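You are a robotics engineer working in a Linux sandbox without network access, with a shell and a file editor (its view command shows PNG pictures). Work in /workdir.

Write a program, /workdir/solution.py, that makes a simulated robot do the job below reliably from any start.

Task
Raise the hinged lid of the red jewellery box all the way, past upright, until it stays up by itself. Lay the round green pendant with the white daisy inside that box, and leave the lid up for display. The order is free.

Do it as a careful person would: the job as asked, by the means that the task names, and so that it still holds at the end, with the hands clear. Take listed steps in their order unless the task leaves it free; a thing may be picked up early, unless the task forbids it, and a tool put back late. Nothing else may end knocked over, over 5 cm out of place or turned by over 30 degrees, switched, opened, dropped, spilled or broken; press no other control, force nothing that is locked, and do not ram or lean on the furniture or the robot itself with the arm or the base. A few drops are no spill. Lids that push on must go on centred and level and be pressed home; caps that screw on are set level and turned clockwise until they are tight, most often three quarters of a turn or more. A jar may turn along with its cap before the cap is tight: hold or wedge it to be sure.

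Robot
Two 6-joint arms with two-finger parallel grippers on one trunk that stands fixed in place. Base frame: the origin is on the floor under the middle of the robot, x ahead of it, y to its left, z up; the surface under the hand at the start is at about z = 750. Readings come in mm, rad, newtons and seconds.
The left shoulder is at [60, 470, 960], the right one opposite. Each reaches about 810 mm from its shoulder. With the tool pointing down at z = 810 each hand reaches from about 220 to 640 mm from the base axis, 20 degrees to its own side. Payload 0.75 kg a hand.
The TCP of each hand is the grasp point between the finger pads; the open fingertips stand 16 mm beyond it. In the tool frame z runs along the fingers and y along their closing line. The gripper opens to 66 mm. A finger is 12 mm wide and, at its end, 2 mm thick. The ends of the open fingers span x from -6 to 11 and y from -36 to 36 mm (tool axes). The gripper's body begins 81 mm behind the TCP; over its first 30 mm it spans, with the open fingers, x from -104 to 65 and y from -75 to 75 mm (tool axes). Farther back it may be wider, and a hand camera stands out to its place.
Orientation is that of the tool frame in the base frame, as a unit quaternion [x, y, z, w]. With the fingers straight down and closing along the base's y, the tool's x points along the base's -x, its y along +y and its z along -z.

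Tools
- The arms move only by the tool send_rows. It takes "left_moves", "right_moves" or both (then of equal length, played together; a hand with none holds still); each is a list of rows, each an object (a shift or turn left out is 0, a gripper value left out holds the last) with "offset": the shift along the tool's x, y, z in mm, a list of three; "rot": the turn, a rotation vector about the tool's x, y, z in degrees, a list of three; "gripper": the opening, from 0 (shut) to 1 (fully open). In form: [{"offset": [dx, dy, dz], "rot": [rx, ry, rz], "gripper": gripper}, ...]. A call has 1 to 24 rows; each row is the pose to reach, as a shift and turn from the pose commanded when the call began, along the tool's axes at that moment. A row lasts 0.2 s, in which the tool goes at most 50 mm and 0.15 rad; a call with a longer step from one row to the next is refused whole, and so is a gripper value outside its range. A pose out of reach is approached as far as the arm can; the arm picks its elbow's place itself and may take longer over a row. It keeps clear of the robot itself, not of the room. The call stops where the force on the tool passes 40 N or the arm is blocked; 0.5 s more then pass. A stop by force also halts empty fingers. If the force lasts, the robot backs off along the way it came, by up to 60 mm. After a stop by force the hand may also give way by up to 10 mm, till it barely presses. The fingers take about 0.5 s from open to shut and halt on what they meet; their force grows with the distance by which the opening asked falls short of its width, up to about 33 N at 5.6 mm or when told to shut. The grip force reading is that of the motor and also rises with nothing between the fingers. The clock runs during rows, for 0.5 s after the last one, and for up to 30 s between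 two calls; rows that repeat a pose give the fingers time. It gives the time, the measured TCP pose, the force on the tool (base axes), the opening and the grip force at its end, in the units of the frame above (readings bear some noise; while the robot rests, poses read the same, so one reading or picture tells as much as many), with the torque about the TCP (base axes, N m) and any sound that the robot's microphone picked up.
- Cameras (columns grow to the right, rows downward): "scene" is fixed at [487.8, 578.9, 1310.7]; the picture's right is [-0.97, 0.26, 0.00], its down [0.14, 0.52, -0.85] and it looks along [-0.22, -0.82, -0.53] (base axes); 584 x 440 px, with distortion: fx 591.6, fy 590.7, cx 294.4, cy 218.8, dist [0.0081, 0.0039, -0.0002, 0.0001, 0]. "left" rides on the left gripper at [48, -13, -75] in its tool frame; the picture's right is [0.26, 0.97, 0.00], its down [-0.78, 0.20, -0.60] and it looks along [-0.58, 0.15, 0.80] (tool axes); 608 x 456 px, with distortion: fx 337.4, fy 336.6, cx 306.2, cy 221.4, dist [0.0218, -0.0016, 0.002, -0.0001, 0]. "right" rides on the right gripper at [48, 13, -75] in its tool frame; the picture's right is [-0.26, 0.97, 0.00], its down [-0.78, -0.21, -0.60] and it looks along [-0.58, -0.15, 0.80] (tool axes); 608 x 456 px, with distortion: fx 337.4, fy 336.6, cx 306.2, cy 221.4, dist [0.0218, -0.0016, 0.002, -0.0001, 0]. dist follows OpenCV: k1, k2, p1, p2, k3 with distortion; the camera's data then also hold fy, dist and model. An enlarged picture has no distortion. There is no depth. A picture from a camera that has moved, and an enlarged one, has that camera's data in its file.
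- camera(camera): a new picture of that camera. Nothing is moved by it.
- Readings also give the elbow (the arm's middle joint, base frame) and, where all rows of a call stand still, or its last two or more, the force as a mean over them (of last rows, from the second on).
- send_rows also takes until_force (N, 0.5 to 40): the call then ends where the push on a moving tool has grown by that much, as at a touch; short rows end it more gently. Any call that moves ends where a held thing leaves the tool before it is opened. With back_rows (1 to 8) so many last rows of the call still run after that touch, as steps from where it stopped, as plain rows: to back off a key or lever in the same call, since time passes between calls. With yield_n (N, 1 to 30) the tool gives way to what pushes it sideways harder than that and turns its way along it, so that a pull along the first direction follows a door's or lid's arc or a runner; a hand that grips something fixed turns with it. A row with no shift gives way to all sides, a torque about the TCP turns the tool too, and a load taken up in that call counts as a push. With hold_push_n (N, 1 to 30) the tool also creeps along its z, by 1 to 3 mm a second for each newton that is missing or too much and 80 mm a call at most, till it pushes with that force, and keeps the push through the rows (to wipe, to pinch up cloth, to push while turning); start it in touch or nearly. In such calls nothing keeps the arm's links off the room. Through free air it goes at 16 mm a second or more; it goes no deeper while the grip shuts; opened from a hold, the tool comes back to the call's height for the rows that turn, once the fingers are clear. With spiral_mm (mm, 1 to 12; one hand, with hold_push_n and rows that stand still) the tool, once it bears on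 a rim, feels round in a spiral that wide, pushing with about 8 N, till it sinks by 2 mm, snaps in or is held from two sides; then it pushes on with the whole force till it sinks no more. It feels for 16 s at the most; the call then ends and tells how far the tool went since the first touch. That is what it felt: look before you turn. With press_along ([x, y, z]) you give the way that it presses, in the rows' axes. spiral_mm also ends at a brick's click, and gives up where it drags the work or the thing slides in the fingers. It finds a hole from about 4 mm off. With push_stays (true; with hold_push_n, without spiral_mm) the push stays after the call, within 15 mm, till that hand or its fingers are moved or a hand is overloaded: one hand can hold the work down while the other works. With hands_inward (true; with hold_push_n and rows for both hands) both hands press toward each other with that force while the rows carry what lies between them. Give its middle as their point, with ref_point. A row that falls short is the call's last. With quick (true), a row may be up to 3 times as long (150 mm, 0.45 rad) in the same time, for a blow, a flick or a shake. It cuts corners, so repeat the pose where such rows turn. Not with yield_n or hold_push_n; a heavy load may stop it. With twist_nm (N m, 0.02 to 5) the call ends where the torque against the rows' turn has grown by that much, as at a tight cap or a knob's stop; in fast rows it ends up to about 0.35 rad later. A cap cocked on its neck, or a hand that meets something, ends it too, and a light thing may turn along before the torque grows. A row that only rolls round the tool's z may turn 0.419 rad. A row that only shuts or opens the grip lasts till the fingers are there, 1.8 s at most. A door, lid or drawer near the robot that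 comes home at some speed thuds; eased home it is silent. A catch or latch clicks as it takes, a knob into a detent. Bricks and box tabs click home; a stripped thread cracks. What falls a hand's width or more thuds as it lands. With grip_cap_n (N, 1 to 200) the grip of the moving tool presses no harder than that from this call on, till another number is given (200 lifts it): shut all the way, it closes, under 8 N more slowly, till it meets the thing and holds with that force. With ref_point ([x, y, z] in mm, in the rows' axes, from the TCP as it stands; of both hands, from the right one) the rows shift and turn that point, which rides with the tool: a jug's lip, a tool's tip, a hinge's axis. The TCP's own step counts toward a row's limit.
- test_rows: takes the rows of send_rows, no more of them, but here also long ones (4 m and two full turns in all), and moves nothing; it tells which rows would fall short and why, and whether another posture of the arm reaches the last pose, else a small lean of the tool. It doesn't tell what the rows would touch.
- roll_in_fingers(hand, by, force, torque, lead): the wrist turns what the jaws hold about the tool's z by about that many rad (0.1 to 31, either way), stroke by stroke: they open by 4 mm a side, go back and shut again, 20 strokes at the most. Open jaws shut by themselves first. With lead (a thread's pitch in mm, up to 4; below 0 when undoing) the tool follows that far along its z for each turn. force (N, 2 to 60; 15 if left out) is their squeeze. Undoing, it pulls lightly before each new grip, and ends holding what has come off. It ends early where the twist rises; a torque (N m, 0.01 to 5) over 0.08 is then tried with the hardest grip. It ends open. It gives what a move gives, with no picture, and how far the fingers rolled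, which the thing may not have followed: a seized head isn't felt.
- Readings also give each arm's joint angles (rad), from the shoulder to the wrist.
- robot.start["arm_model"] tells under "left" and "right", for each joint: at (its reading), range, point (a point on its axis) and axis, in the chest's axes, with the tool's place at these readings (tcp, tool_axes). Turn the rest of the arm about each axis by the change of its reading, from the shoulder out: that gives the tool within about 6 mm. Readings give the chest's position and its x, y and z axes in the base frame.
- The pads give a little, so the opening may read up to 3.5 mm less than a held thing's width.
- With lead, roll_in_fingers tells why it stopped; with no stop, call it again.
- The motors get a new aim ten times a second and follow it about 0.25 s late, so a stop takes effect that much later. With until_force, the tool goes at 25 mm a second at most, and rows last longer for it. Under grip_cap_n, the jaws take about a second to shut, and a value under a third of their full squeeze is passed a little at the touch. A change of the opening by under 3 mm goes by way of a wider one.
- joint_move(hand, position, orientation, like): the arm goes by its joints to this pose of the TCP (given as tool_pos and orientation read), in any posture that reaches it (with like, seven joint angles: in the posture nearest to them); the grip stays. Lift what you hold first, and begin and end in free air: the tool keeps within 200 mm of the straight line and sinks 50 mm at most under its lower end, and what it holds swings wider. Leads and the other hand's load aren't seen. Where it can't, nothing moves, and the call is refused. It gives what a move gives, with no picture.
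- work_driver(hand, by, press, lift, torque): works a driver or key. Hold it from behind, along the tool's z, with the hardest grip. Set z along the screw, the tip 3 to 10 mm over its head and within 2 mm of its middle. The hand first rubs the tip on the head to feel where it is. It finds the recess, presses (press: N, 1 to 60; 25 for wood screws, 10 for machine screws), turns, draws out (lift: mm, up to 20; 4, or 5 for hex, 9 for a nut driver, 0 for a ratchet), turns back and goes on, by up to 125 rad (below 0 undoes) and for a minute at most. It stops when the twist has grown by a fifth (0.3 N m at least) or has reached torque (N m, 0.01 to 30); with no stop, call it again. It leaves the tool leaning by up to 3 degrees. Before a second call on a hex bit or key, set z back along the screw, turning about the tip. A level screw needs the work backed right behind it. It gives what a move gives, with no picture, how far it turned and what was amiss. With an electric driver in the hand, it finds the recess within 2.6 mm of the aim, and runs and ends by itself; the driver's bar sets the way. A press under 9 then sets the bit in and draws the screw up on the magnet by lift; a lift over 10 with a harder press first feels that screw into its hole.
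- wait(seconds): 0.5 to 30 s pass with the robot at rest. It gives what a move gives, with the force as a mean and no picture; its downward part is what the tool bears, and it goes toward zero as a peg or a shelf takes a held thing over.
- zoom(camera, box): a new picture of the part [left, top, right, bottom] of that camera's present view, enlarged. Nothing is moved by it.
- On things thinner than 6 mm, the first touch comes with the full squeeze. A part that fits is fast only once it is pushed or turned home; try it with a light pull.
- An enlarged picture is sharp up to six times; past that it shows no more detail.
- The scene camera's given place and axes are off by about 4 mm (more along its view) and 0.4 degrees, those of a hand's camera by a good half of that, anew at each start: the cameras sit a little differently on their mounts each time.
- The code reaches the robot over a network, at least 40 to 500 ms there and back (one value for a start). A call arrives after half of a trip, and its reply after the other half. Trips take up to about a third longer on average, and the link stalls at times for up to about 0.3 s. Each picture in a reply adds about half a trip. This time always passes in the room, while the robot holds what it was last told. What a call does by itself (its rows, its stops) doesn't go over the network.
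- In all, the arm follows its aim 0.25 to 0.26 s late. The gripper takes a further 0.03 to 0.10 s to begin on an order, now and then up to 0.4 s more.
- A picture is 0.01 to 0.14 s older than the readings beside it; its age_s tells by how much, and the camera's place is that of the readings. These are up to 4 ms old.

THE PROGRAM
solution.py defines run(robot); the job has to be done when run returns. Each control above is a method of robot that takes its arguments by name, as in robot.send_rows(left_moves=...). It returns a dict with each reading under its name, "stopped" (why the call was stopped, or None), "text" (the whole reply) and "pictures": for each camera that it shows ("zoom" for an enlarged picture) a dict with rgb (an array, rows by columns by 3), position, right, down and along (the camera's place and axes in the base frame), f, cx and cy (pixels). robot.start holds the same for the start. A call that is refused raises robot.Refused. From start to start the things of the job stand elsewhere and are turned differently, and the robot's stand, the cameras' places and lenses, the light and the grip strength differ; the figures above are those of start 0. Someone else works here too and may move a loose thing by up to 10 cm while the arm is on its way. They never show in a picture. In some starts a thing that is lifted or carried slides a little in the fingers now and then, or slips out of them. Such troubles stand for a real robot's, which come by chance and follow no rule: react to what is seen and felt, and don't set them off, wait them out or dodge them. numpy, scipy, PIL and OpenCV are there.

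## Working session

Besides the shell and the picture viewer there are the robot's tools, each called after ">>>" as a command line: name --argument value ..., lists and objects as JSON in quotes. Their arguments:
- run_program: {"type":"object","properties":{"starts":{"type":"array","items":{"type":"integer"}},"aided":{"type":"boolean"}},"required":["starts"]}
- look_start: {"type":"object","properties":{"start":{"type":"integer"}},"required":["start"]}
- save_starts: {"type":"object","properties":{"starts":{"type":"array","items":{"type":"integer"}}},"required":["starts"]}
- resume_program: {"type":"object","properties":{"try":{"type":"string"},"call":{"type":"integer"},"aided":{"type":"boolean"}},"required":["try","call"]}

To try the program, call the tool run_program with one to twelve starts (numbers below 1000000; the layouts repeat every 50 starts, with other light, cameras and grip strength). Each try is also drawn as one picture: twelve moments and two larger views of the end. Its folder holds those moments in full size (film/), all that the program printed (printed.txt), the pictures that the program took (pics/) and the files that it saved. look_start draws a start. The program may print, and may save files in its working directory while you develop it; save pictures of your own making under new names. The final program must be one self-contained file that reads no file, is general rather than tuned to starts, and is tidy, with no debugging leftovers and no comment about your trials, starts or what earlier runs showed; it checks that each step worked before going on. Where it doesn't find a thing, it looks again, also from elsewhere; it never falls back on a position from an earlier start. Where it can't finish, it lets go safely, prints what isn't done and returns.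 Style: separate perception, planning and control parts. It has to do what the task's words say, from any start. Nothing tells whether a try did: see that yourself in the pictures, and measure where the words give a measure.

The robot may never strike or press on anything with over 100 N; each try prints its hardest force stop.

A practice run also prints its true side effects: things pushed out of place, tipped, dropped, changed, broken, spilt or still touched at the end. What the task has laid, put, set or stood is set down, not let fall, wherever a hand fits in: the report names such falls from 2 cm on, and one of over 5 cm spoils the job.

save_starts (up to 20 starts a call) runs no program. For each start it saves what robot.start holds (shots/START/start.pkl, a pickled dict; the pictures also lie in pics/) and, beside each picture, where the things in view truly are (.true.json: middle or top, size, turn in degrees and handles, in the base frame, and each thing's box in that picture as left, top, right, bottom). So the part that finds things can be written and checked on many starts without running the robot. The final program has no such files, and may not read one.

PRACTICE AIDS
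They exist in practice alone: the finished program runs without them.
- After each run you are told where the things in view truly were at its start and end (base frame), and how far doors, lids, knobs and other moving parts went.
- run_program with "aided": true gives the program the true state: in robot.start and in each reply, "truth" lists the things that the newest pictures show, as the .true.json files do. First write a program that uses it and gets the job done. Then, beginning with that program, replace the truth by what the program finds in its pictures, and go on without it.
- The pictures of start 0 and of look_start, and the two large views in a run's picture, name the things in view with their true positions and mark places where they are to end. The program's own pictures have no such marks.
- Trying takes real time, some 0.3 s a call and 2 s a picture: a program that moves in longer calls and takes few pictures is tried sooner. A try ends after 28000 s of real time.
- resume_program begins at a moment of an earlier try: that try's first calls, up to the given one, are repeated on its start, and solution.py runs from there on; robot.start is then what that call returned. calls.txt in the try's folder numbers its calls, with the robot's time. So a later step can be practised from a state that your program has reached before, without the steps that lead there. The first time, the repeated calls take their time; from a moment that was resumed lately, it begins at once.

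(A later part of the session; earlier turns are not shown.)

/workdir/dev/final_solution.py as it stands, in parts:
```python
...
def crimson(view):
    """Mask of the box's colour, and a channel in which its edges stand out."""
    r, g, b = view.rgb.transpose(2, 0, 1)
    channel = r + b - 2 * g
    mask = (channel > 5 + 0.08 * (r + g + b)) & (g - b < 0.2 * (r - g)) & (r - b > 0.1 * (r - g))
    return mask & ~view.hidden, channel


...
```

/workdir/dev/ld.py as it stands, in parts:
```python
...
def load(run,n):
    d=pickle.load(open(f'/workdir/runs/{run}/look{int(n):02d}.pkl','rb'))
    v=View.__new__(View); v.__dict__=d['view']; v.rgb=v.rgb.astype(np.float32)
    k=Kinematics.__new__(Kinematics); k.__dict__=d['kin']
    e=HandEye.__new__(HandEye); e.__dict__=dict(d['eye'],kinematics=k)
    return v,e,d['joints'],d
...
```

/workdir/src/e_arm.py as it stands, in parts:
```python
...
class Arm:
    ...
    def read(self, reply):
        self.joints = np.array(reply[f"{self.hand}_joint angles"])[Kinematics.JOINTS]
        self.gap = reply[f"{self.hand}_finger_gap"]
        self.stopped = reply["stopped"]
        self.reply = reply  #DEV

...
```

```bash
cd /workdir && cat src/d_plan.py
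```

```text
MAX_STRETCH = 578.0
EASY_STRETCH = 555.0
OVER_TABLE = 16.0
OVER_RIM = RIM_HEIGHT + 7
HOVER = 10.0
TAB_GAP = 44.0
RELEASE_GAP = 2 * PENDANT_RADIUS + 4
TAB_GRIP = 2.5
CARRY_GRIP = 20.0
PIVOT_GRIP = 6.0
PULL = 65.0
SEARCH_PLACES = ((240, 0), (260, 200), (460, 250), (500, 50))  # x, and y to the hand's own side
BOX_LEANS = (20, 25)
TABLE_LEANS = (0, 10, -10, 20, -20, 30)
ENTRY_SPOT = np.array([-100.0, 0.0, OVER_RIM - HOVER])
PINCH = FINGERTIP - [0, 0, 4]
PINCH_SPOT = np.array([-59.0, 0.0, 37.5])
PUSH_SPOT = np.array([-34.0, 0.0, 30.0])

Grasp = namedtuple("Grasp", "yaw lean room")
Placing = namedtuple("Placing", "spot yaw lean in_box")  # in the box frame
Transfer = namedtuple("Transfer", "grasp placing")


class World:
    """What is known so far; the pendant's place is the middle of its underside."""

    def __init__(self):
        self.box = None
        self.lid_angle = 0.0
        self.pendant = None
        self.pendant_normal = UP
        self.face_up = True
        self.dropped_at = None
        self.particular = True
        self.clutter = np.zeros((0, 3))
        self.missed_yaws = []

    def note_pendant(self, upper_face):
        self.pendant = upper_face.middle - PENDANT_THICKNESS * upper_face.normal
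        self.pendant_normal, self.face_up = upper_face.normal, upper_face.painted

    def within_box(self, point):
        return ground_height(self.box, point) > 0

    @property
    def pendant_is_flat(self):
        """Whether it lies on the table or the box's floor, not on or against a wall."""
        return self.pendant[2] < self.box[2, 3] + ground_height(self.box, self.pendant) + 6

    @property
    def pendant_leans(self):
        return not self.pendant_is_flat and tilt_of(self.pendant_normal) > 12

    @property
    def pendant_is_laid(self):
        """Whether it lies in the box: flat, unless that was given up."""
        return self.within_box(self.pendant) and (self.pendant_is_flat or not self.particular)

    @property
    def grip_place(self):
        """Where the fingertips go: past the middle of a pendant that a wall
        bears, and a little away from that wall."""
        if self.pendant_is_flat:
            return self.pendant
        return self.pendant + self.pendant_normal * [5, 5, 0] - 3 * UP

    @property
    def way_out(self):
        """The way up from the pendant, per mm of height: away from a wall that it leans on."""
        return UP + self.pendant_normal * [0.4, 0.4, 0]

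    def approach_gap(self, foot):
        """How wide the fingers open to stand around the pendant at a place."""
        return 2 * PENDANT_RADIUS + (7 if self.within_box(foot) else 14)

    def room(self, tool, gap=FULL_GAP):
        """The hand's distance from the box and from the robot's base plate.
        The lid and the plate are given a wider berth."""
        points = apply(tool, hand_points(gap))
        plate = distance_to_block(points, BASE_PLATE).min() - 6
        if self.box is None:
            return plate
        points = apply(inverse(self.box), points)
        walls = distance_to_walls(points)
        points = apply(inverse(lid_pose(self.lid_angle)), points)
        lid = np.minimum(distance_to_block(points, LID), distance_to_block(points, TAB))
        return min(walls.min(), lid.min() / 2, plate)

    def room_for_load(self, tool):
        """The same for a hand with the pendant, which is to pass clutter only high up."""
        ring = apply(tool, FINGERTIP) + circle(PENDANT_RADIUS + 3)
        walls = distance_to_block(apply(inverse(self.box), ring), BODY).min()
        clutter = self.clutter_distance(ring) - 5 if ring[0, 2] < TABLE_Z + RIM_HEIGHT else np.inf
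        return min(self.room(tool, RELEASE_GAP), walls, clutter)

    def clutter_distance(self, points):
        offsets = self.clutter[:, None, :2] - np.atleast_2d(points)[:, :2]
        return np.linalg.norm(offsets, axis=2).min(initial=1000)


def hand_pose(point, yaw, lean, grip=FINGERTIP):
    """The tool's pose with its grip point at a place. The fingers point down
    and lean towards the heading yaw; their closing line is level."""
    rotation = turn([0, 0, yaw]) @ turn([0, 180 - lean, 0])
    return pose(rotation, point - rotation @ grip)


def rim_pose(foot, yaw, lean):
    """The tool's pose around the pendant whose underside is centred on foot.
    A leaning hand takes the rim nearer to the lower corner of its fingertips."""
    aside = 0.12 * lean
    lift = (FINGERTIP_HALF_WIDTH - abs(aside)) * abs(np.sin(np.radians(lean)))
    return hand_pose(np.add(foot, [0, 0, lift]), yaw, lean, FINGERTIP + [aside, 0, 0])


def laying_pose(placing):
    return rim_pose(placing.spot, placing.yaw, placing.lean)


def entry_pose(placing):
    """Where the hand pauses with the pendant, before the middle of the box's front wall."""
    return rim_pose(ENTRY_SPOT, placing.yaw / 2, placing.lean)


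def tipping_arc(goal, facing):
    """Poses, ending at goal, that tip a held pendant about its lower edge until
    its upper side, which looks along facing at first, looks straight up."""
    slant = np.arctan2(facing @ forward_of(goal), facing[2])
    angles = np.linspace(abs(slant), 0, int(abs(np.degrees(slant)) / 10) + 1)
    back = np.sign(slant) * PENDANT_RADIUS * (np.cos(angles) - 1)
    return [backed_off(goal, *step) for step in zip(back, PENDANT_RADIUS * np.sin(angles))]


def tab_pose(box, angle, leans, spot=PINCH_SPOT):
    """The tool's pose while it pinches the tab with the lid at this angle."""
    lean = np.interp(angle, [0, 70, LID_STOP], leans)
    return box @ hand_pose(apply(lid_pose(angle), spot), 0, lean, PINCH)


def push_pose(box, angle, lean):
    """The tool's pose with its fingertips on the inside of the lid at this angle."""
    return box @ hand_pose(apply(lid_pose(angle), PUSH_SPOT), 0, lean)


def parking_pose(hand):
    return hand_pose([280, SIDE[hand] * 400, TABLE_Z + 210], -SIDE[hand] * 20, 5)


def lowest_tip(tool):
    return apply(tool, FINGERTIP)[2] - FINGERTIP_HALF_WIDTH * abs(tool[2, 0])


def forward_of(tool):
    return unit(np.cross(tool[:3, 1], UP))


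def backed_off(tool, back, up):
    """The pose drawn back against its heading and raised."""
    return shifted(tool, up * UP - back * forward_of(tool))


@lru_cache
def hand_points(gap):
    """Points that stand for the hand's bulk, in the tool frame."""
    parts = [finger_hull(gap, -1), finger_hull(gap, 1),
             corners(((-18, -75, -100), (20, 75, -70))),
             corners(((-108, -24, -135), (-58, 24, -91))),
             corners(((38, -26, -100), (66, 26, -70)))]
    one, other = np.triu_indices(8, 1)
    return np.vstack([np.linspace(part[one], part[other], 9).reshape(-1, 3) for part in parts])


def signed_distance(beyond):
    """A distance, below zero inside, from how far points lie beyond a shape's square faces."""
    return np.linalg.norm(np.maximum(beyond, 0), axis=-1) + np.minimum(beyond.max(-1), 0)


def distance_to_block(points, block):
    return signed_distance(np.maximum(np.subtract(block[0], points), np.subtract(points, block[1])))


def distance_to_walls(points):
    """How far points in the box frame lie from the box's four walls."""
    across = np.maximum((INSIDE_HALF - np.abs(points[:, :2])).min(1),
                        (np.abs(points[:, :2]) - BODY[1][:2]).max(1))
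    return signed_distance(np.column_stack([across, points[:, 2] - RIM_HEIGHT]))


def heading(kinematics, point):
    """The direction from the shoulder to a point."""
    x, y = point[:2] - kinematics.shoulder[:2]
    return np.degrees(np.arctan2(y, x))


def comfortable(kinematics, tool, stretch=MAX_STRETCH):
    """Whether the arm reaches a pose with elbow and wrist both bent."""
    if kinematics.stretch(tool) > stretch:
        return False
    joints = kinematics.solve(tool)
    return joints is not None and joints[4] * np.cos(joints[3]) > 0.2


def plan_view(world, kinematics, target, distance, height=105):
    """A pose from which the hand's camera sees a place on the table, with the
    base plate out of the line of sight."""
    swings = (0, -25, 25, -50, 50, -75, 75)
    for farther, higher, swing in product(range(0, 400, 25), (0, 60), swings):
        above = hand_pose([*target[:2], TABLE_Z], heading(kinematics, target) + swing, 12)
        tool = backed_off(above, distance + farther, height + higher)
        if (apply(tool, HAND_CAMERA)[0] > BASE_PLATE[1][0] + 70 and world.room(tool, FULL_GAP) > 12
                and comfortable(kinematics, tool, EASY_STRETCH)):
            return tool
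    raise Failure(f"there is no view of {np.round(target)}")


def plan_swing(world, kinematics):
    """The hand's leans at the start, middle and end of the lid's arc, or None."""
    limits = ((EASY_STRETCH, 50), (MAX_STRETCH, 65))
    for (stretch, most_lean), shut in product(limits, (30, 15, 0)):
        for up in range(25, most_lean + 1, 5):
            leans = (shut, max(shut + 15, up), up)
            path = [tab_pose(world.box, angle, leans) for angle in (0, 50, LID_STOP + 5)]
            points = apply(backed_off(path[0], 15, 0), hand_points(TAB_GAP))
            if (distance_to_block(points, BASE_PLATE).min() > 8
                    and all(comfortable(kinematics, tool, stretch) for tool in path)):
                return leans
    return None


def plan_grasp(world, kinematics, foot, lean, least_room, near_yaw=None, normal=UP):
    """The roomiest way to stand around the pendant at a place, or None.
    A pendant that leans is taken across its level diameter."""
    straight, gap = heading(kinematics, foot), world.approach_gap(foot)
    options = []
    for yaw in yaw_of(world.box) + np.round(straight, -1) + np.arange(-100, 101, 10):
        tool = rim_pose(foot, yaw, lean)
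        skew = abs(normal @ tool[:3, 1])
        if kinematics.stretch(tool) > MAX_STRETCH or skew > 0.25:
            continue
        room = world.room(tool, gap)
        tips = apply(tool, FINGERTIP + [[0, gap / 2, 0], [0, -gap / 2, 0]])
        score = (min(room, 15) + min(world.clutter_distance(tips), 20) / 2 - 20 * skew
                 - 0.02 * abs(yaw - (straight if near_yaw is None else near_yaw))
                 - 3 * sum(abs(yaw - missed) < 15 for missed in world.missed_yaws))
        options.append((score, Grasp(yaw, lean, room)))
    for _, grasp in sorted(options, reverse=True):
        if grasp.room > least_room and comfortable(kinematics, rim_pose(foot, grasp.yaw, lean)):
            return grasp
    return None


def plan_picks(world, kinematics, leans):
    """The ways to take the pendant where it is, the best first. At need the
    fingers may brush the box, which slides."""
    foot, normal = world.grip_place, world.pendant_normal
    grasps = [plan_grasp(world, kinematics, foot, lean, -2.5, normal=normal) for lean in leans]
    return sorted(filter(None, grasps),
                  key=lambda grasp: 0.1 * abs(grasp.lean) - min(grasp.room, 10))


def plan_placing(world, kinematics, lean):
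    """The roomiest way to set the pendant on the box's floor, or None."""
    straight = heading(kinematics, world.box[:3, 3]) - yaw_of(world.box)
    options = []
    for yaw, x, y in product(range(-60, 61, 10), range(0, 9, 2), range(-8, 9, 4)):
        spot = (x, y, FLOOR_HEIGHT)
        tool = world.box @ rim_pose(spot, yaw, lean)
        if abs(yaw - straight) < 70 and kinematics.stretch(tool) <= MAX_STRETCH:
            room = world.room(tool, RELEASE_GAP)
            if room > 3:
                options.append((room - 0.01 * abs(yaw - straight), spot, yaw))
    for _, spot, yaw in sorted(options, reverse=True):
        placing = Placing(spot, yaw, lean, True)
        if all(comfortable(kinematics, world.box @ tool)
               for tool in (entry_pose(placing), laying_pose(placing))):
            return placing
    return None


def plan_delivery(world, kinematics):
    """How one hand brings the pendant straight to its place in the box, or None."""
    if world.pendant_leans and not world.within_box(world.pendant):
        return None
    for lean in BOX_LEANS:
        grasps = plan_picks(world, kinematics, TABLE_LEANS if world.pendant_leans else [lean])
        if grasps and (grasps[0].room > 5 or not world.pendant_is_flat):
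            placing = plan_placing(world, kinematics, lean)
            if placing:
                return Transfer(grasps[0], placing)
    return None


def bare_spots(world):
    """Places on the table (box frame), those near the pendant and clear of clutter first."""
    def cost(spot):
        place = apply(world.box, spot)
        return np.linalg.norm(place - world.pendant) - 10 * min(world.clutter_distance(place), 55)

    spots = np.mgrid[-230:-20:15, -270:271:15, 0:1].reshape(3, -1).T
    return sorted(spots[(distance_to_block(spots, BODY) > 2 * PENDANT_RADIUS)
                        & (distance_to_block(apply(world.box, spots), BASE_PLATE) > 90)], key=cost)


def plan_relay(world, giver, takers):
    """How one hand brings the pendant to a bare place from which a hand can go on, or None."""
    ways = first([(taker, lean) for taker in takers if plan_placing(world, taker, lean)]
                 for lean in BOX_LEANS)
    if not ways:
        return None

    def handy(place):
        around = place + [[12, 12, 0], [12, -12, 0], [-12, 12, 0], [-12, -12, 0]]
        return any(all(plan_grasp(world, taker, foot, lean, 5) for foot in around)
                   for taker, lean in ways)

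    for grasp, spot in product(plan_picks(world, giver, TABLE_LEANS), bare_spots(world)):
        place = apply(world.box, spot)
        release = plan_grasp(world, giver, place, grasp.lean, 10, grasp.yaw)
        if release and handy(place):
            yaw = release.yaw - yaw_of(world.box)
            return Transfer(grasp, Placing(spot, yaw, grasp.lean, False))
    return None


def plan_pull(world, kinematics):
    """The shut hand's pose with its tips on the front of a pendant that lies
    too near the base plate to be gripped, or None."""
    if distance_to_block(world.pendant, BASE_PLATE) > PULL:
        return None
    spot = world.pendant + [PENDANT_RADIUS - 10, 0, PENDANT_THICKNESS]
    straight = heading(kinematics, spot)
    options = []
    for swing, lean in product(range(-120, 121, 10), (10, 20, 30, 40)):
        room = world.room(rim_pose(spot, straight + swing, lean), 0)
        options.append((min(room, 12) - 0.02 * (abs(swing) + lean), room, swing, lean))
    for _, room, swing, lean in sorted(options, reverse=True):
        tool = rim_pose(spot, straight + swing, lean)
        if room > -3 and all(comfortable(kinematics, shifted(tool, [x, 0, 0])) for x in (0, PULL)):
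            return tool
    return None


def plan_route(kinematics, start, goal, levels, room, margin):
    """Poses that lead from start to goal above the lowest of these levels that
    leaves room. Where the straight way is tight or out of reach, the hand
    turns after or before it shifts."""
    needed = min(margin, room(start) - 1, room(goal) - 1)
    reach = max(MAX_STRETCH + 15, kinematics.stretch(start) + 1)

    def free(one, other):
        change = difference(other, one)
        way = (nudged(one, part * change) for part in np.linspace(0, 1, 25))
        return all(kinematics.stretch(tool) < reach and room(tool) >= needed for tool in way)

    for level in levels:
        up, down = (at_height(tool, max(level, tool[2, 3])) for tool in (start, goal))
        for middle in (down, pose(up[:3, :3], down[:3, 3]), pose(down[:3, :3], up[:3, 3])):
            if free(up, middle) and free(middle, down):
                return [up, middle, down, goal]
    return [up, down, goal]


def plan_carry(world, kinematics, start, goal):
    """Poses that bring the held pendant just above a pose, never higher than need be."""
    def with_tips_at(tool, z):
        return shifted(tool, (z - lowest_tip(tool)) * UP)

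    table = world.box[2, 3]
    crossing = world.within_box(apply(start, FINGERTIP)) != world.within_box(apply(goal, FINGERTIP))
    lifted = max(world.grip_place[2] + 7, table + (OVER_RIM if crossing else OVER_TABLE))
    above = with_tips_at(goal, max(lifted, lowest_tip(goal) + HOVER))
    levels = [with_tips_at(start, max(lifted, table + z))[2, 3] for z in (0, OVER_RIM, 100, 140)]
    route = plan_route(kinematics, start, above, levels, world.room_for_load, 5)
    return route + [shifted(goal, HOVER * UP)]
```

```bash
cd /workdir && cat src/e_arm.py; cat dev/lk.py dev/ld.py dev/ed.py
```

```text
# --------------------------------------------------------------------------
# Control
# --------------------------------------------------------------------------

def joint_lag(joints, direction):
    """How far each soft joint rests from its command, by gravity and friction,
    after moving in a direction (-1 to 1)."""
    shoulder = np.degrees(joints[1])
    sag = np.array([0, 0.75 + 0.02 * shoulder, 0.4, 0, 0.1, 0])
    friction = np.array([0.15, 0.88 + 0.007 * shoulder, 0.4, 0.15, 0.22, 0.15])
    return np.radians(sag - friction * direction)


class Arm:
    """Moves one hand to true poses and takes its pictures."""

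    ROW_TIME = 0.2
    MAX_ROWS = 24

    def __init__(self, robot, hand):
        self.robot, self.hand = robot, hand
        self.kinematics = Kinematics(robot.start, hand)
        self.read(robot.start)
        view = View(robot.start["pictures"][hand])
        self.nominal_mount = inverse(self.kinematics.forward(self.joints)) @ view.pose
        mount, self.mount_score = measure_mount(view, self.nominal_mount)
        self.eye = HandEye(self.kinematics, mount)
        self.command = self.joints.copy()
        self.command_known = False

    def read(self, reply):
        self.joints = np.array(reply[f"{self.hand}_joint angles"])[Kinematics.JOINTS]
        self.gap = reply[f"{self.hand}_finger_gap"]
        self.stopped = reply["stopped"]
        self.reply = reply  #DEV

    @property
    def tool(self):
        return self.eye.tool(self.joints)

    @property
    def tip(self):
        return apply(self.tool, FINGERTIP)

    def look(self):
        """A new picture from this hand, with the fingers marked as hidden."""
        view = View(self.robot.camera(camera=self.hand)["pictures"][self.hand])
        joints = self.kinematics.solve(view.pose @ inverse(self.nominal_mount), self.joints)
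        if joints is not None:
            self.joints = joints
        if self.mount_score < 0.8 and self.gap > FULL_GAP - 0.5:
            mount, score = measure_mount(view, self.nominal_mount)
            if score > self.mount_score:
                self.eye.mount, self.mount_score = mount, score
        for side in (-1, 1):
            view.hidden |= view.region(finger_hull(self.gap, side), self.eye.mount, 3)
        keep(self, view)
        return view

    def solve(self, tool, seed):
        joints = self.eye.joints_for(tool, seed)
        if joints is None:
            raise Failure(f"the {self.hand} hand cannot reach {np.round(tool[:3, 3])}")
        return joints

    def jump(self, tool):
        """Goes through free air by the robot's own joint move."""
        goal = self.solve(tool, Kinematics.POSTURE)
        command = goal - joint_lag(goal, np.clip((goal - self.joints) / 0.01, -1, 1))
        aim = self.kinematics.forward(command)
        self.read(self.robot.joint_move(
            hand=self.hand, position=aim[:3, 3].tolist(),
            orientation=Rotation.from_matrix(aim[:3, :3]).as_quat().tolist(),
            like=np.insert(command, 2, 0).tolist()))
        self.note_command(command, absolute=True)
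        trace("jump", self.hand, self.tip, difference(tool, self.tool), self.stopped)

    def note_command(self, command, absolute=False):
        """Rows count from the last command, which a stop or a shortfall leaves uncertain."""
        expected = self.kinematics.forward(command + joint_lag(command, 0))
        miss = difference(expected, self.kinematics.forward(self.joints))
        problem = self.stopped
        if np.linalg.norm(miss[:3]) > 30 or np.linalg.norm(miss[3:]) > 6:
            problem = problem or f"the {self.hand} hand fell short of its way"
        self.command = self.joints.copy() if self.stopped else command
        self.command_known = not problem and (absolute or self.command_known)
        if problem:
            trace("STOP", self.tip, self.gap, self.reply[self.hand + "_contact_force"], miss, self.stopped or self.reply["text"][:400].replace("\n", " "))
            raise Failure(problem)

    def send(self, commands, gap=None, **options):
        """Plays joint commands, one a row, and lets the arm come to rest."""
        j0, c0 = self.joints.copy(), self.command.copy()  #DEV
        commands = commands + commands[-1:] * 2
        for index in range(0, len(commands), self.MAX_ROWS):
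            batch = commands[index:index + self.MAX_ROWS]
            origin = inverse(self.kinematics.forward(self.command))
            rows = []
            for command in batch:
                step = origin @ self.kinematics.forward(command)
                rows.append({"offset": step[:3, 3].tolist(),
                             "rot": turn_vector(step[:3, :3]).tolist()})
                if gap is not None:
                    rows[-1]["gripper"] = float(np.clip(gap / FULL_GAP, 0, 1))
            self.read(self.robot.send_rows(**{f"{self.hand}_moves": rows}, **options))
            self.note_command(batch[-1])
        lagdata(self, j0, c0, commands)  #DEV

    def steps(self, start, end):
        """Joint commands from start to end, none too long for one row."""
        change = difference(self.kinematics.forward(end), self.kinematics.forward(start))
        count = int(max(np.linalg.norm(change[:3]) / 45, np.linalg.norm(change[3:]) / 7.5)) + 1
        return list(np.linspace(start, end, count + 1)[1:])

    def follow(self, poses, speeds, gap=None):
        """Goes along straight lines through true poses, at one speed (mm/s) or one for each."""
        joints, last = self.joints, self.tool
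        lag = self.joints - self.command
        commands = []
        for goal, speed in zip(poses, np.broadcast_to(speeds, len(poses))):
            change = difference(goal, last)
            rows = max(np.linalg.norm(change[:3]) / (speed * self.ROW_TIME),
                       np.linalg.norm(change[3:]) / 6.5) - 1e-3
            for part in np.linspace(0, 1, int(np.ceil(rows)) + 1)[1:]:
                target = self.solve(nudged(last, part * change), joints)
                lag = np.clip(lag - 12 * (target - joints),
                              joint_lag(target, 1), joint_lag(target, -1))
                commands += self.steps(commands[-1] if commands else self.command, target - lag)
                joints = target
            last = goal
        self.send(commands or [self.command], gap)
        trace("follow", self.hand, self.tip, difference(last, self.tool), self.gap, self.reply[self.hand + "_contact_force"], self.kinematics.stretch(self.tool))

    def miss(self, goal):
        """The way from the fingertips to their place in a pose."""
        return apply(goal, FINGERTIP) - self.tip

    def settle(self, goal, tolerance=1.6):
        """Nudges the joints that friction has left short of a true pose."""
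        for _ in range(5):
            if np.linalg.norm(self.miss(goal)) < tolerance:
                return
            target = self.solve(goal, self.joints)
            error = target - self.joints
            lag = self.joints - self.command
            lag = np.where(error > 0, np.minimum(lag, joint_lag(target, 1)),
                           np.maximum(lag, joint_lag(target, -1)))
            command = np.where(np.abs(error) > 0.0013, target - lag, self.command)
            self.send(self.steps(self.command, command))
            trace("settle", self.hand, self.tip, difference(goal, self.tool))

    def relax(self):
        """Takes most of the strain off the shoulder and elbow, without moving the hand."""
        strain = self.command + joint_lag(self.joints, 0) - self.joints
        self.send(self.steps(self.command, self.command - strain * [0, 0.7, 0.7, 0, 0, 0]))
        trace("relax", self.hand, self.tip, self.reply[self.hand + "_contact_force"])

    def touch_down(self, goal):
        """Lowers the hand to a pose, and on in small steps until it sinks no more."""
        self.follow([shifted(goal, [0, 0, -0.5])], 20)
        for _ in range(4):
            height = self.tip[2]
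            lower = self.solve(shifted(self.tool, [0, 0, -1.7]), self.joints)
            self.send([self.command + lower - self.joints])
            trace("probe", self.hand, self.tip, difference(goal, self.tool), self.reply[self.hand + "_contact_force"])
            if self.tip[2] > height - 0.8 and self.tool[2, 3] < goal[2, 3] + 1.5:
                break
        self.relax()

    def set_gap(self, gap, force=200, rows=1):
        self.send([self.command] * rows, gap, grip_cap_n=force)
        trace("gap", self.hand, self.tip, self.gap, self.reply[self.hand + "_grasp_force"], self.reply[self.hand + "_contact_force"])

    def holds(self, width):
        return width - 4 < self.gap < width + 1.5


import pickle,sys,cv2,numpy as np
sys.path.insert(0,'dev')
run=sys.argv[1];cols=int(sys.argv[2]);ims=[]
for a in sys.argv[3:]:
    r,n=(a.split(':') if ':' in a else (run,a))
    d=pickle.load(open(f'runs/{r}/look{int(n):02d}.pkl','rb'))
    im=(255*(d['view']['rgb'].astype(np.float32).clip(0,255)/255)**0.75).astype(np.uint8)[...,::-1].copy()
    im=cv2.resize(im,(456,342),interpolation=cv2.INTER_AREA)
    cv2.putText(im,a,(5,20),0,0.6,(0,255,255),2);ims.append(im)
while len(ims)%cols: ims.append(ims[0]*0)
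cv2.imwrite('dev/m.png',np.vstack([np.hstack(ims[i:i+cols]) for i in range(0,len(ims),cols)]))
import pickle,sys,os,glob
sys.path.insert(0,'/workdir')
import solution as S
from solution import *
S.trace=lambda *a: None
def load(run,n):
    d=pickle.load(open(f'/workdir/runs/{run}/look{int(n):02d}.pkl','rb'))
    v=View.__new__(View); v.__dict__=d['view']; v.rgb=v.rgb.astype(np.float32)
    k=Kinematics.__new__(Kinematics); k.__dict__=d['kin']
    e=HandEye.__new__(HandEye); e.__dict__=dict(d['eye'],kinematics=k)
    return v,e,d['joints'],d
np.set_printoptions(precision=1,suppress=True,linewidth=160)
def sub(f,a,b):
    f='/workdir/src/'+f; s=open(f).read(); assert s.count(a)==1,(f,a,s.count(a)); open(f,'w').write(s.replace(a,b))
def between(f,a,b,new):
    f='/workdir/src/'+f; s=open(f).read(); i=s.index(a); j=s.index(b,i+1) if b else len(s); open(f,'w').write(s[:i]+new+s[j:])
```

```bash
cd /workdir && cat src/f_job.py
```

```text
# --------------------------------------------------------------------------
# The job
# --------------------------------------------------------------------------

class Job:
    """Takes the step that is due, checks it, and recovers when it fails."""

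    MAX_STEPS = 50

    def __init__(self, robot):
        self.robot = robot
        self.arms = [Arm(robot, hand) for hand in SIDE]
        self.world = World()
        self.arm = None
        self.box_measured_by = None
        self.box_lost = True
        self.lid_pushes = 0
        self.picked_at = None
        self.confirmed = False

    def Z(self, X, w=70):  #DEV
        v=View(self.robot.start["pictures"]["scene"]); c=v.pixels(X,v.pose)[0]; c=np.clip(c,[w,w*.75],[583-w,439-w*.75]); self.robot.zoom(camera='scene',box=[int(c[0]-w),int(c[1]-w*.75),int(c[0]+w),int(c[1]+w*.75)])  #DEV

    # Moving about

    def travel(self, goal, arm=None, gap=FULL_GAP):
        """Brings the empty hand to a pose in free air."""
        arm = arm or self.arm
        for _ in range(3):
            if not arm.command_known:
                with suppress(self.robot.Refused):
                    arm.jump(arm.kinematics.drawn_in(shifted(arm.tool, 5 * UP), EASY_STRETCH))
            far = np.linalg.norm(arm.miss(goal)[:2]) > 120
            levels = TABLE_Z + np.array([100 if far else 0, 100, 140, 190])
            route = plan_route(arm.kinematics, arm.tool, goal, levels, self.world.room, 12)
            arm.follow(route, 150, gap)
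            if arm.command_known and np.linalg.norm(arm.miss(goal)) < 10:
                return
            arm.command_known = False
        raise Failure(f"the {arm.hand} hand did not get to its place")

    def park(self, arm):
        goal = parking_pose(arm.hand)
        if np.linalg.norm(arm.miss(goal)) > 30:
            self.travel(goal, arm)

    def use(self, arm):
        """Makes this the working hand; the other one goes aside."""
        if arm is not self.arm:
            self.park(next(other for other in self.arms if other is not arm))
            self.arm = arm

    def nearest_arms(self, point):
        return sorted(self.arms, key=lambda arm: np.linalg.norm(point - arm.kinematics.shoulder))

    # Looking

    def scene_view(self):
        view = View(self.robot.camera(camera="scene")["pictures"]["scene"])
        return view, view.pose

    def hand_view(self, arm, place):
        self.use(arm)
        self.travel(plan_view(self.world, arm.kinematics, place, 90, 170))
        return arm.look(), arm.eye.camera(arm.joints)

    def views(self):
        """Pictures of the table from one place after another, with their cameras' poses."""
        here = self.arm and self.arm.tip
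        if self.arm:
            yield self.hand_view(self.arm, here)
        yield self.scene_view()
        for arm in sorted(self.arms, key=lambda arm: arm is self.arm):
            places = [np.array([x, y * SIDE[arm.hand], TABLE_Z]) for x, y in SEARCH_PLACES]
            for place in places if self.box_lost else [self.world.box[:3, 3]] + places:
                yield self.hand_view(arm, place)
        self.park(self.arm)
        yield self.scene_view()

    def search(self, wanted):
        """Looks for the box or the pendant, and notes the other if that is lost too."""
        world = self.world
        for view, camera in self.views():
            if self.box_lost and (sight := find_box(view, camera)):
                world.box, world.lid_angle = sight.pose, sight.angle
                self.box_lost, self.box_measured_by = False, None
            if world.pendant is None and (seen := find_pendant(view, camera, world.dropped_at)):
                world.note_pendant(Disc(seen.middle(camera), UP, seen.painted))
            if not self.box_lost and (wanted == "box" or world.pendant is not None):
                return
        raise Failure(f"the {wanted} is nowhere to be seen")

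    def look_at_box(self, angle_spread=1.0, view=None):
        """Measures the box and its lid from the working hand; returns its shift."""
        arm, world = self.arm, self.world
        view = view or arm.look()
        sight = arm.eye.see_box(view, arm.joints, world.lid_angle, angle_spread)
        if sight is None:
            guess = find_box(view, arm.eye.camera(arm.joints))
            box, angle = (guess.pose, guess.angle) if guess else (world.box, world.lid_angle)
            arm.eye.expect_box(box, (25, 25, 10))
            sight = arm.eye.see_box(view, arm.joints, angle, 10)
        if sight is None:
            self.box_lost = True
            raise Failure("the box is not where it was")
        shift = np.linalg.norm(difference(sight.pose, world.box))
        world.box, world.lid_angle = sight.pose, sight.angle
        return shift

    def look_at_pendant(self, view=None):
        """Measures the pendant from the working hand; returns its shift."""
        arm, world = self.arm, self.world
        before, world.pendant = world.pendant, None
        face = arm.eye.see_pendant(view or arm.look(), arm.joints, world.dropped_at)
        if face is None:
            raise Failure("the pendant is not where it was")
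        world.note_pendant(face)
        return np.linalg.norm(world.pendant - before)

    def inspect_box(self, angle_spread=1.0, distance=100):
        """Measures the box from above, which also gauges the working hand."""
        arm, world = self.arm, self.world
        if self.box_measured_by is not arm:
            arm.eye.expect_box(world.box)
        self.travel(plan_view(world, arm.kinematics, world.box[:3, 3], distance))
        view = arm.look()
        self.look_at_box(angle_spread, view)
        self.box_measured_by = arm
        return view

    def inspect_pendant(self):
        """Measures the pendant, and what lies around it, from above."""
        arm, world = self.arm, self.world
        self.travel(plan_view(world, arm.kinematics, world.pendant, 60))
        view = arm.look()
        self.look_at_pendant(view)
        camera = arm.eye.camera(arm.joints)
        view.hidden |= box_region(view, camera, world.box, world.lid_angle, 8)
        clutter = find_clutter(view, camera, world.pendant)
        apart = np.linalg.norm(clutter - world.pendant, axis=1) > PENDANT_RADIUS + 5
        world.clutter = clutter[apart]

    # Steps

    def reach_for_lid(self):
        """Picks the hand for the lid; returns its leans along the lid's arc."""
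        self.use(self.nearest_arms(self.world.box[:3, 3])[0])
        if self.box_measured_by is not self.arm:
            self.inspect_box(1 if self.world.lid_angle < 5 else 6)
        leans = plan_swing(self.world, self.arm.kinematics)
        if leans is None:
            raise Failure("the lid is out of reach")
        trace("leans", leans, self.world.lid_angle)
        return leans

    def raise_lid(self):
        """Pinches the tab lightly from both sides and follows its arc to the stop."""
        leans = self.reach_for_lid()
        arm, world = self.arm, self.world

        def pinch():
            return tab_pose(world.box, world.lid_angle, leans)

        def check():
            if self.look_at_box(0.3 if world.lid_angle < 3 else 1) > 8:
                raise Failure("the box has moved")

        self.travel(backed_off(pinch(), 22, 22))
        check()
        arm.follow([backed_off(pinch(), 1.5, 0)], 30, TAB_GAP)
        check()
        arm.settle(pinch())
        arm.relax()
        if np.linalg.norm(arm.miss(pinch())) > 3.5:
            raise Failure("the fingers did not get to the tab")
        arm.set_gap(0, TAB_GRIP, 6)
        if not arm.holds(2 * TAB[1][1]):
            raise Failure("the tab is not between the fingers")
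        spot = apply(inverse(world.box @ lid_pose(world.lid_angle)) @ arm.tool, PINCH)
        angles = np.arange(LID_STOP + 3.5, world.lid_angle, -3)[::-1]
        world.lid_angle, self.box_measured_by = LID_STOP - 10, None
        arm.follow([tab_pose(world.box, angle, leans, spot) for angle in angles], 50)
        arm.set_gap(TAB_GAP)
        arm.follow([backed_off(arm.tool, -2, 16), backed_off(arm.tool, 35, 28)], 30)
        self.inspect_box(6)

    def push_lid(self):
        """Eases a lid that already stands up back against its stop."""
        lean = max(self.reach_for_lid()[-1], 35)
        arm, world = self.arm, self.world
        self.travel(backed_off(push_pose(world.box, world.lid_angle, lean), 30, 0))
        if self.look_at_box() > 8:
            raise Failure("the box has moved")
        home = push_pose(world.box, LID_STOP + 2, lean)
        arm.follow([home], 20)
        arm.follow([backed_off(home, 35, 0)], 20)
        self.lid_pushes += 1
        self.inspect_box(4)

    def lid_is_up(self):
        """Whether the lid is at its stop. One that was pushed may read a little lower."""
        return self.world.lid_angle > LID_STOP - 1.5 - 2 * min(self.lid_pushes, 2)

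    def plan_transfer(self, arms):
        """The first of these arms that can deliver the pendant, else relay it; and how."""
        relay = partial(plan_relay, takers=[arm.kinematics for arm in self.arms])
        for plan, arm in product((plan_delivery, relay), arms):
            transfer = plan(self.world, arm.kinematics)
            if transfer:
                trace("plan", arm.hand, *transfer.grasp, *transfer.placing)
                return arm, transfer
        return arms[0], None

    def move_pendant(self):
        """Brings the pendant into the box, or first to a handier place."""
        world = self.world
        arm, _ = self.plan_transfer(self.nearest_arms(world.pendant))
        self.use(arm)
        if self.box_measured_by is not arm:
            self.inspect_box()
        self.inspect_pendant()
        if world.pendant_is_laid:
            return
        _, transfer = self.plan_transfer([arm])
        if transfer is None:
            self.pull_out()
            return
        grasp, placing = transfer
        self.take(grasp)
        if placing.in_box and world.pendant_is_flat:
            placing = self.approach_box(placing)
        self.lay(world.box @ laying_pose(placing))
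        world.missed_yaws.clear()

    def pull_out(self):
        """Slides the pendant away from the base plate with the shut fingertips."""
        arm, world = self.arm, self.world
        press = plan_pull(world, arm.kinematics)
        if press is None:
            raise Failure("the pendant is out of reach")
        self.travel(shifted(press, [35, 0, 25]))
        before = world.pendant
        if self.look_at_pendant() > 10:
            raise Failure("the pendant has moved")
        press = shifted(press, world.pendant - before)
        arm.set_gap(0)
        arm.follow([shifted(press, shift) for shift in
                    ([0, 0, 5], [0, 0, -4.5], [PULL, 0, -4.5], [PULL, 0, 25])], 20)
        world.pendant = world.pendant + [PULL, 0, 0]

    def take(self, grasp):
        """Brings the fingertips down on both sides of the pendant and grips its rim."""
        arm, world = self.arm, self.world

        def goal():
            return rim_pose(world.grip_place, grasp.yaw, grasp.lean)

        def check():
            if self.look_at_pendant() > 10:
                raise Failure("the pendant has moved")

        gap = world.approach_gap(world.pendant)
        play = min(gap / 2 - PENDANT_RADIUS, 4.5)
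        self.travel(shifted(goal(), (40 if world.pendant_leans else 20) * world.way_out), gap=gap)
        check()
        world.missed_yaws.append(grasp.yaw)
        allowance = np.zeros(3)
        for _ in range(3):
            arm.follow([shifted(goal(), allowance + 5.5 * world.way_out)], 25, gap)
            check()
            if world.pendant_is_flat:
                arm.settle(shifted(goal(), allowance + 5 * UP), 2)
                arm.touch_down(shifted(goal(), allowance))
            else:
                arm.settle(goal())
            check()
            miss = arm.miss(goal())
            trace("miss", miss @ turn([0, 0, grasp.yaw]))
            if (np.abs(miss @ turn([0, 0, grasp.yaw])) < [2.5, play, 2]).all():
                break
            allowance += miss * [0.5, 0.5, 0]
            arm.follow([shifted(arm.tool, 12 * world.way_out)], 25)
        else:
            raise Failure("the fingers did not come down around the pendant")
        arm.set_gap(0, CARRY_GRIP, 4)
        self.picked_at = arm.tool
        if not arm.holds(2 * PENDANT_RADIUS):
            raise Failure("the fingers missed the pendant")

    def carry(self, goal):
        """Brings the pendant just above a pose."""
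        arm = self.arm
        route = plan_carry(self.world, arm.kinematics, arm.tool, goal)
        arm.follow(route, [60] + [120] * (len(route) - 2) + [60])
        if not arm.holds(2 * PENDANT_RADIUS):
            raise Failure("the pendant slipped out")

    def approach_box(self, placing):
        """Carries the pendant to the box's front and checks the box from there."""
        for _ in range(3):
            self.carry(self.world.box @ entry_pose(placing))
            if self.look_at_box() < 10:
                return placing
            placing = plan_placing(self.world, self.arm.kinematics, placing.lean)
            if placing is None:
                break
        raise Failure("the box has moved")

    def lay(self, goal):
        """Carries the pendant to a pose and sets it down flat before letting go."""
        arm, world = self.arm, self.world
        arc = tipping_arc(goal, goal[:3, :3] @ self.picked_at[:3, :3].T @ world.pendant_normal)
        self.carry(arc[0])
        arm.settle(at_height(arc[0], arm.tool[2, 3]), 3)
        if len(arc) > 1:
            arm.look()  #DEV
            arm.follow(arc[:1], 25)
            arm.set_gap(0, PIVOT_GRIP)
            arm.look()  #DEV
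            arm.follow(arc[:-1], 15)
            arm.look()  #DEV
        arm.touch_down(goal)
        trace("laid", difference(goal, arm.tool))
        arm.look()  #DEV
        if arm.tool[2, 3] > goal[2, 3] + 12:
            raise Failure("something is in the way of setting the pendant down")
        arm.set_gap(RELEASE_GAP)
        self.picked_at = None
        world.note_pendant(Disc(apply(goal, FINGERTIP), UP, world.face_up))
        arm.follow([backed_off(arm.tool, 8, 45)], 30)

    def confirm(self):
        """Looks into the box: the pendant must lie flat on its floor, and the lid be up."""
        world = self.world
        self.look_at_pendant(self.inspect_box(3, 60))
        trace("confirm", apply(inverse(world.box), world.pendant), world.lid_angle)
        self.confirmed = self.lid_is_up() and world.pendant_is_laid

    def step(self):
        world = self.world
        if self.box_lost:
            self.search("box")
        elif world.lid_angle < 88:
            self.raise_lid()
        elif not self.lid_is_up():
            self.push_lid()
        elif world.pendant is None:
            self.search("pendant")
        elif not world.pendant_is_laid:
            self.move_pendant()
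        else:
            self.confirm()

    def recover(self):
        """Lets go of what the hand holds, safely, and lifts the hand clear."""
        arm = self.arm
        if self.picked_at is not None and arm.holds(2 * PENDANT_RADIUS):
            self.lay(self.picked_at)
        elif self.picked_at is not None:
            self.picked_at = self.world.pendant = None
            self.world.dropped_at = arm.tip
            arm.look(); self.Z(arm.tip, 80)  #DEV
        elif 5 < arm.gap < RELEASE_GAP - 1:
            arm.set_gap(arm.gap + 6)
        if arm.tip[2] < TABLE_Z + 160:
            arm.follow([backed_off(arm.tool, 0, max(20, TABLE_Z + 60 - arm.tip[2]))], 50)

    def attempt(self, action):
        """Carries out an action; returns what went wrong, or None."""
        try:
            action()
        except (Failure, self.robot.Refused) as problem:
            print(f"Setback: {problem}")
            trace("FAIL", problem)
            return str(problem)
        return None

    def report(self):
        world = self.world
        if not self.lid_is_up():
            print("Not done: the lid is not all the way up.")
        if self.box_lost or world.pendant is None or not world.within_box(world.pendant):
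            print("Not done: the pendant was not seen in the box.")
        elif not world.pendant_is_flat:
            print("Not done: the pendant is in the box, but leans on its wall.")
        elif self.confirmed:
            side = "up" if world.face_up else "down"
            print(f"Done: the lid is up and the pendant lies in the box, face {side}.")
        else:
            print("Not done: the last check.")

    def work(self):
        """Takes steps until the job is confirmed. When it gets stuck or drags
        on, it settles for a pendant that lies in the box in any way."""
        problems = []
        while not self.confirmed and len(problems) < self.MAX_STEPS:
            problem = self.attempt(self.step)
            problems.append(problem)
            if problem and self.arm and self.attempt(self.recover):
                self.attempt(self.recover)
            stuck = problem and problems[-4:] == [problem] * 4
            if stuck and not self.world.particular:
                break
            if stuck or len(problems) > self.MAX_STEPS / 2:
                self.world.particular = False
        if self.arm:
            self.attempt(partial(self.park, self.arm))
        self.report()


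def run(robot):
    Job(robot).work()
```

```bash
cd /workdir && cat > dev/t1.py <<'E'
exec(open('dev/ld.py').read())
v,e,j,d=load('023_start177',0)
m,ch=crimson(v)
im=v.rgb.clip(0,255).astype(np.uint8)[...,::-1].copy()
im2=im.copy(); im2[m]=(0,255,0)
cv2.imwrite('dev/m.png',np.hstack([im,im2]))
for y in range(100,300,20): print(y,[tuple(v.rgb[y,x].astype(int)) for x in range(250,420,30)])
E
python3 dev/t1.py | sed 's/np.int64//g'
```

```text
100 [((106), (97), (88)), ((101), (87), (81)), ((166), (51), (54)), ((106), (103), (96)), ((131), (126), (116)), ((129), (131), (127))]
120 [((130), (52), (47)), ((174), (55), (58)), ((152), (60), (60)), ((84), (80), (76)), ((112), (105), (97)), ((119), (123), (122))]
140 [((206), (63), (63)), ((224), (124), (134)), ((254), (179), (198)), ((130), (54), (56)), ((107), (101), (91)), ((120), (121), (117))]
160 [((253), (254), (254)), ((254), (224), (249)), ((254), (188), (208)), ((150), (82), (86)), ((80), (77), (74)), ((108), (110), (108))]
180 [((254), (254), (254)), ((254), (240), (255)), ((254), (192), (211)), ((254), (159), (177)), ((78), (49), (48)), ((143), (147), (143))]
200 [((253), (254), (254)), ((254), (247), (254)), ((254), (193), (214)), ((254), (165), (184)), ((142), (60), (63)), ((156), (162), (159))]
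220 [((254), (254), (254)), ((254), (252), (254)), ((254), (196), (218)), ((253), (159), (177)), ((253), (138), (154)), ((165), (166), (159))]
240 [((254), (254), (254)), ((254), (248), (254)), ((254), (198), (221)), ((254), (170), (188)), ((249), (152), (165)), ((162), (163), (156))]
260 [((254), (255), (254)), ((253), (241), (253)), ((228), (213), (215)), ((189), (188), (178)), ((174), (175), (165)), ((163), (162), (151))]
280 [((254), (254), (254)), ((247), (252), (251)), ((203), (214), (212)), ((199), (201), (192)), ((191), (191), (179)), ((182), (183), (171))]
```

View /workdir/dev/m.png

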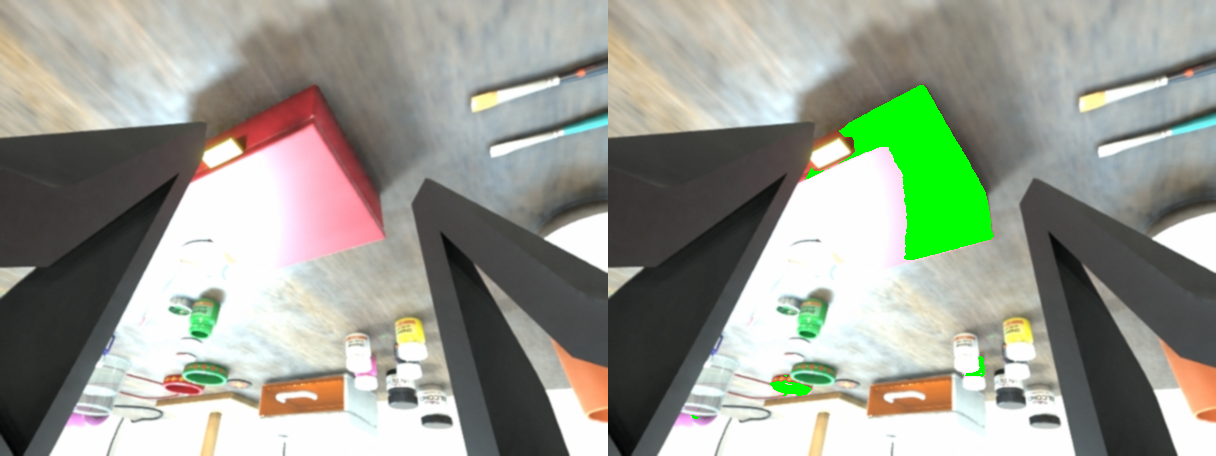

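```bash
cd /workdir && ls shots | sort -n | tr '\n' ' '; cat > dev/glare.py <<'E'
import pickle,glob,numpy as np,os
rows=[]
for f in glob.glob('shots/*/start.pkl'):
    d=pickle.load(open(f,'rb')); n=int(f.split('/')[1])
    rows.append((n,*[(np.asarray(d['pictures'][c]['rgb']).min(2)>248).mean() for c in ('left','right','scene')],*[np.median(d['pictures'][c]['rgb']) for c in ('left','right','scene')]))
rows.sort(key=lambda r:-max(r[1:3]))
for r in rows[:14]: print(r[0],np.round(r[1:],2))
print('dark'); rows.sort(key=lambda r:min(r[4:6]))
for r in rows[:8]: print(r[0],np.round(r[1:],2))
print('scene glare'); rows.sort(key=lambda r:-r[3])
for r in rows[:6]: print(r[0],np.round(r[1:],2))
E
python3 dev/glare.py
```

```text
0 1 2 3 4 5 6 7 8 9 10 11 12 13 14 15 16 17 18 19 20 21 22 23 24 25 26 27 28 29 30 31 32 33 34 35 36 37 38 39 66 21 [0.00e+00 3.00e-02 0.00e+00 6.90e+01 1.03e+02 6.90e+01]
66 [0.00e+00 2.00e-02 0.00e+00 8.00e+01 1.06e+02 7.60e+01]
20 [0.0e+00 2.0e-02 0.0e+00 6.4e+01 9.9e+01 6.4e+01]
13 [1.00e-02 2.00e-02 0.00e+00 8.90e+01 1.04e+02 8.20e+01]
2 [0.0e+00 2.0e-02 1.0e-02 5.7e+01 9.7e+01 8.0e+01]
7 [1.00e-02 2.00e-02 1.00e-02 9.90e+01 1.07e+02 1.02e+02]
23 [0.0e+00 1.0e-02 0.0e+00 6.8e+01 9.1e+01 6.8e+01]
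29 [0.00e+00 1.00e-02 0.00e+00 8.60e+01 1.03e+02 8.80e+01]
12 [0.0e+00 1.0e-02 0.0e+00 7.6e+01 9.5e+01 7.6e+01]
1 [1.0e-02 0.0e+00 1.0e-02 9.7e+01 9.2e+01 9.0e+01]
30 [1.0e-02 0.0e+00 0.0e+00 8.5e+01 8.7e+01 8.7e+01]
10 [1.0e-02 1.0e-02 0.0e+00 9.1e+01 9.3e+01 8.1e+01]
0 [1.0e-02 1.0e-02 0.0e+00 9.6e+01 9.9e+01 9.1e+01]
14 [1.0e-02 0.0e+00 0.0e+00 8.2e+01 8.3e+01 6.8e+01]
dark
27 [ 0.  0.  0. 52. 83. 85.]
11 [ 0.  0.  0. 56. 84. 71.]
2 [0.0e+00 2.0e-02 1.0e-02 5.7e+01 9.7e+01 8.0e+01]
36 [ 0.  0.  0. 58. 75. 73.]
19 [ 0.  0.  0. 59. 82. 69.]
5 [ 0.  0.  0. 62. 82. 65.]
20 [0.0e+00 2.0e-02 0.0e+00 6.4e+01 9.9e+01 6.4e+01]
25 [ 0.  0.  0. 64. 82. 70.]
scene glare
2 [0.0e+00 2.0e-02 1.0e-02 5.7e+01 9.7e+01 8.0e+01]
16 [0.0e+00 0.0e+00 1.0e-02 6.9e+01 9.1e+01 8.4e+01]
31 [0.0e+00 0.0e+00 1.0e-02 7.9e+01 9.2e+01 8.9e+01]
7 [1.00e-02 2.00e-02 1.00e-02 9.90e+01 1.07e+02 1.02e+02]
1 [1.0e-02 0.0e+00 1.0e-02 9.7e+01 9.2e+01 9.0e+01]
8 [0.0e+00 0.0e+00 1.0e-02 8.5e+01 8.6e+01 8.7e+01]
```

>>> save_starts --starts '[177,200,201,202,203,204,205,206,207,208,209,210,211,212,213,214,215,216,217,218]'

```text
shots/177: start.pkl, pics/000_scene.true.json, pics/000_right.true.json, pics/000_left.true.json
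shots/200: start.pkl, pics/000_scene.true.json, pics/000_right.true.json, pics/000_left.true.json
shots/201: start.pkl, pics/000_scene.true.json, pics/000_right.true.json, pics/000_left.true.json
shots/202: start.pkl, pics/000_scene.true.json, pics/000_right.true.json, pics/000_left.true.json
shots/203: start.pkl, pics/000_scene.true.json, pics/000_right.true.json, pics/000_left.true.json
shots/204: start.pkl, pics/000_scene.true.json, pics/000_right.true.json, pics/000_left.true.json
shots/205: start.pkl, pics/000_scene.true.json, pics/000_right.true.json, pics/000_left.true.json
shots/206: start.pkl, pics/000_scene.true.json, pics/000_right.true.json, pics/000_left.true.json
shots/207: start.pkl, pics/000_scene.true.json, pics/000_right.true.json, pics/000_left.true.json
shots/208: start.pkl, pics/000_scene.true.json, pics/000_right.true.json, pics/000_left.true.json
shots/209: start.pkl, pics/000_scene.true.json, pics/000_right.true.json, pics/000_left.true.json
shots/210: start.pkl, pics/000_scene.true.json, pics/000_right.true.json, pics/000_left.true.json
shots/211: start.pkl, pics/000_scene.true.json, pics/000_right.true.json, pics/000_left.true.json
shots/212: start.pkl, pics/000_scene.true.json, pics/000_right.true.json, pics/000_left.true.json
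shots/213: start.pkl, pics/000_scene.true.json, pics/000_right.true.json, pics/000_left.true.json
shots/214: start.pkl, pics/000_scene.true.json, pics/000_right.true.json, pics/000_left.true.json
shots/215: start.pkl, pics/000_scene.true.json, pics/000_right.true.json, pics/000_left.true.json
shots/216: start.pkl, pics/000_scene.true.json, pics/000_right.true.json, pics/000_left.true.json
shots/217: start.pkl, pics/000_scene.true.json, pics/000_right.true.json, pics/000_left.true.json
shots/218: start.pkl, pics/000_scene.true.json, pics/000_right.true.json, pics/000_left.true.json
```

```bash
cd /workdir && sed -i 's/^rows=\[\]/np.set_printoptions(suppress=True); rows=[]/; s/np.round(r\[1:\],2)/np.round(r[1:],3)/g' dev/glare.py && python3 dev/glare.py | head -8; python3 - <<'E'
import cv2,numpy as np
ims=[cv2.resize(cv2.imread(f'/workdir/shots/177/pics/000_{c}.png'),(456,342)) for c in ('left','right','scene')]
cv2.imwrite('/workdir/dev/m.png',np.hstack(ims))
E
```

```text
177 [  0.222   0.016   0.004 156.     93.     73.   ]
207 [  0.003   0.031   0.     74.    111.     85.   ]
21 [  0.     0.03   0.    69.   103.    69.  ]
66 [  0.001   0.024   0.     80.    106.     76.   ]
214 [  0.006   0.023   0.003  84.    104.     80.   ]
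217 [  0.      0.022   0.     75.    115.     82.   ]
20 [ 0.    0.02  0.   64.   99.   64.  ]
13 [  0.009   0.02    0.     89.    104.     82.   ]
```

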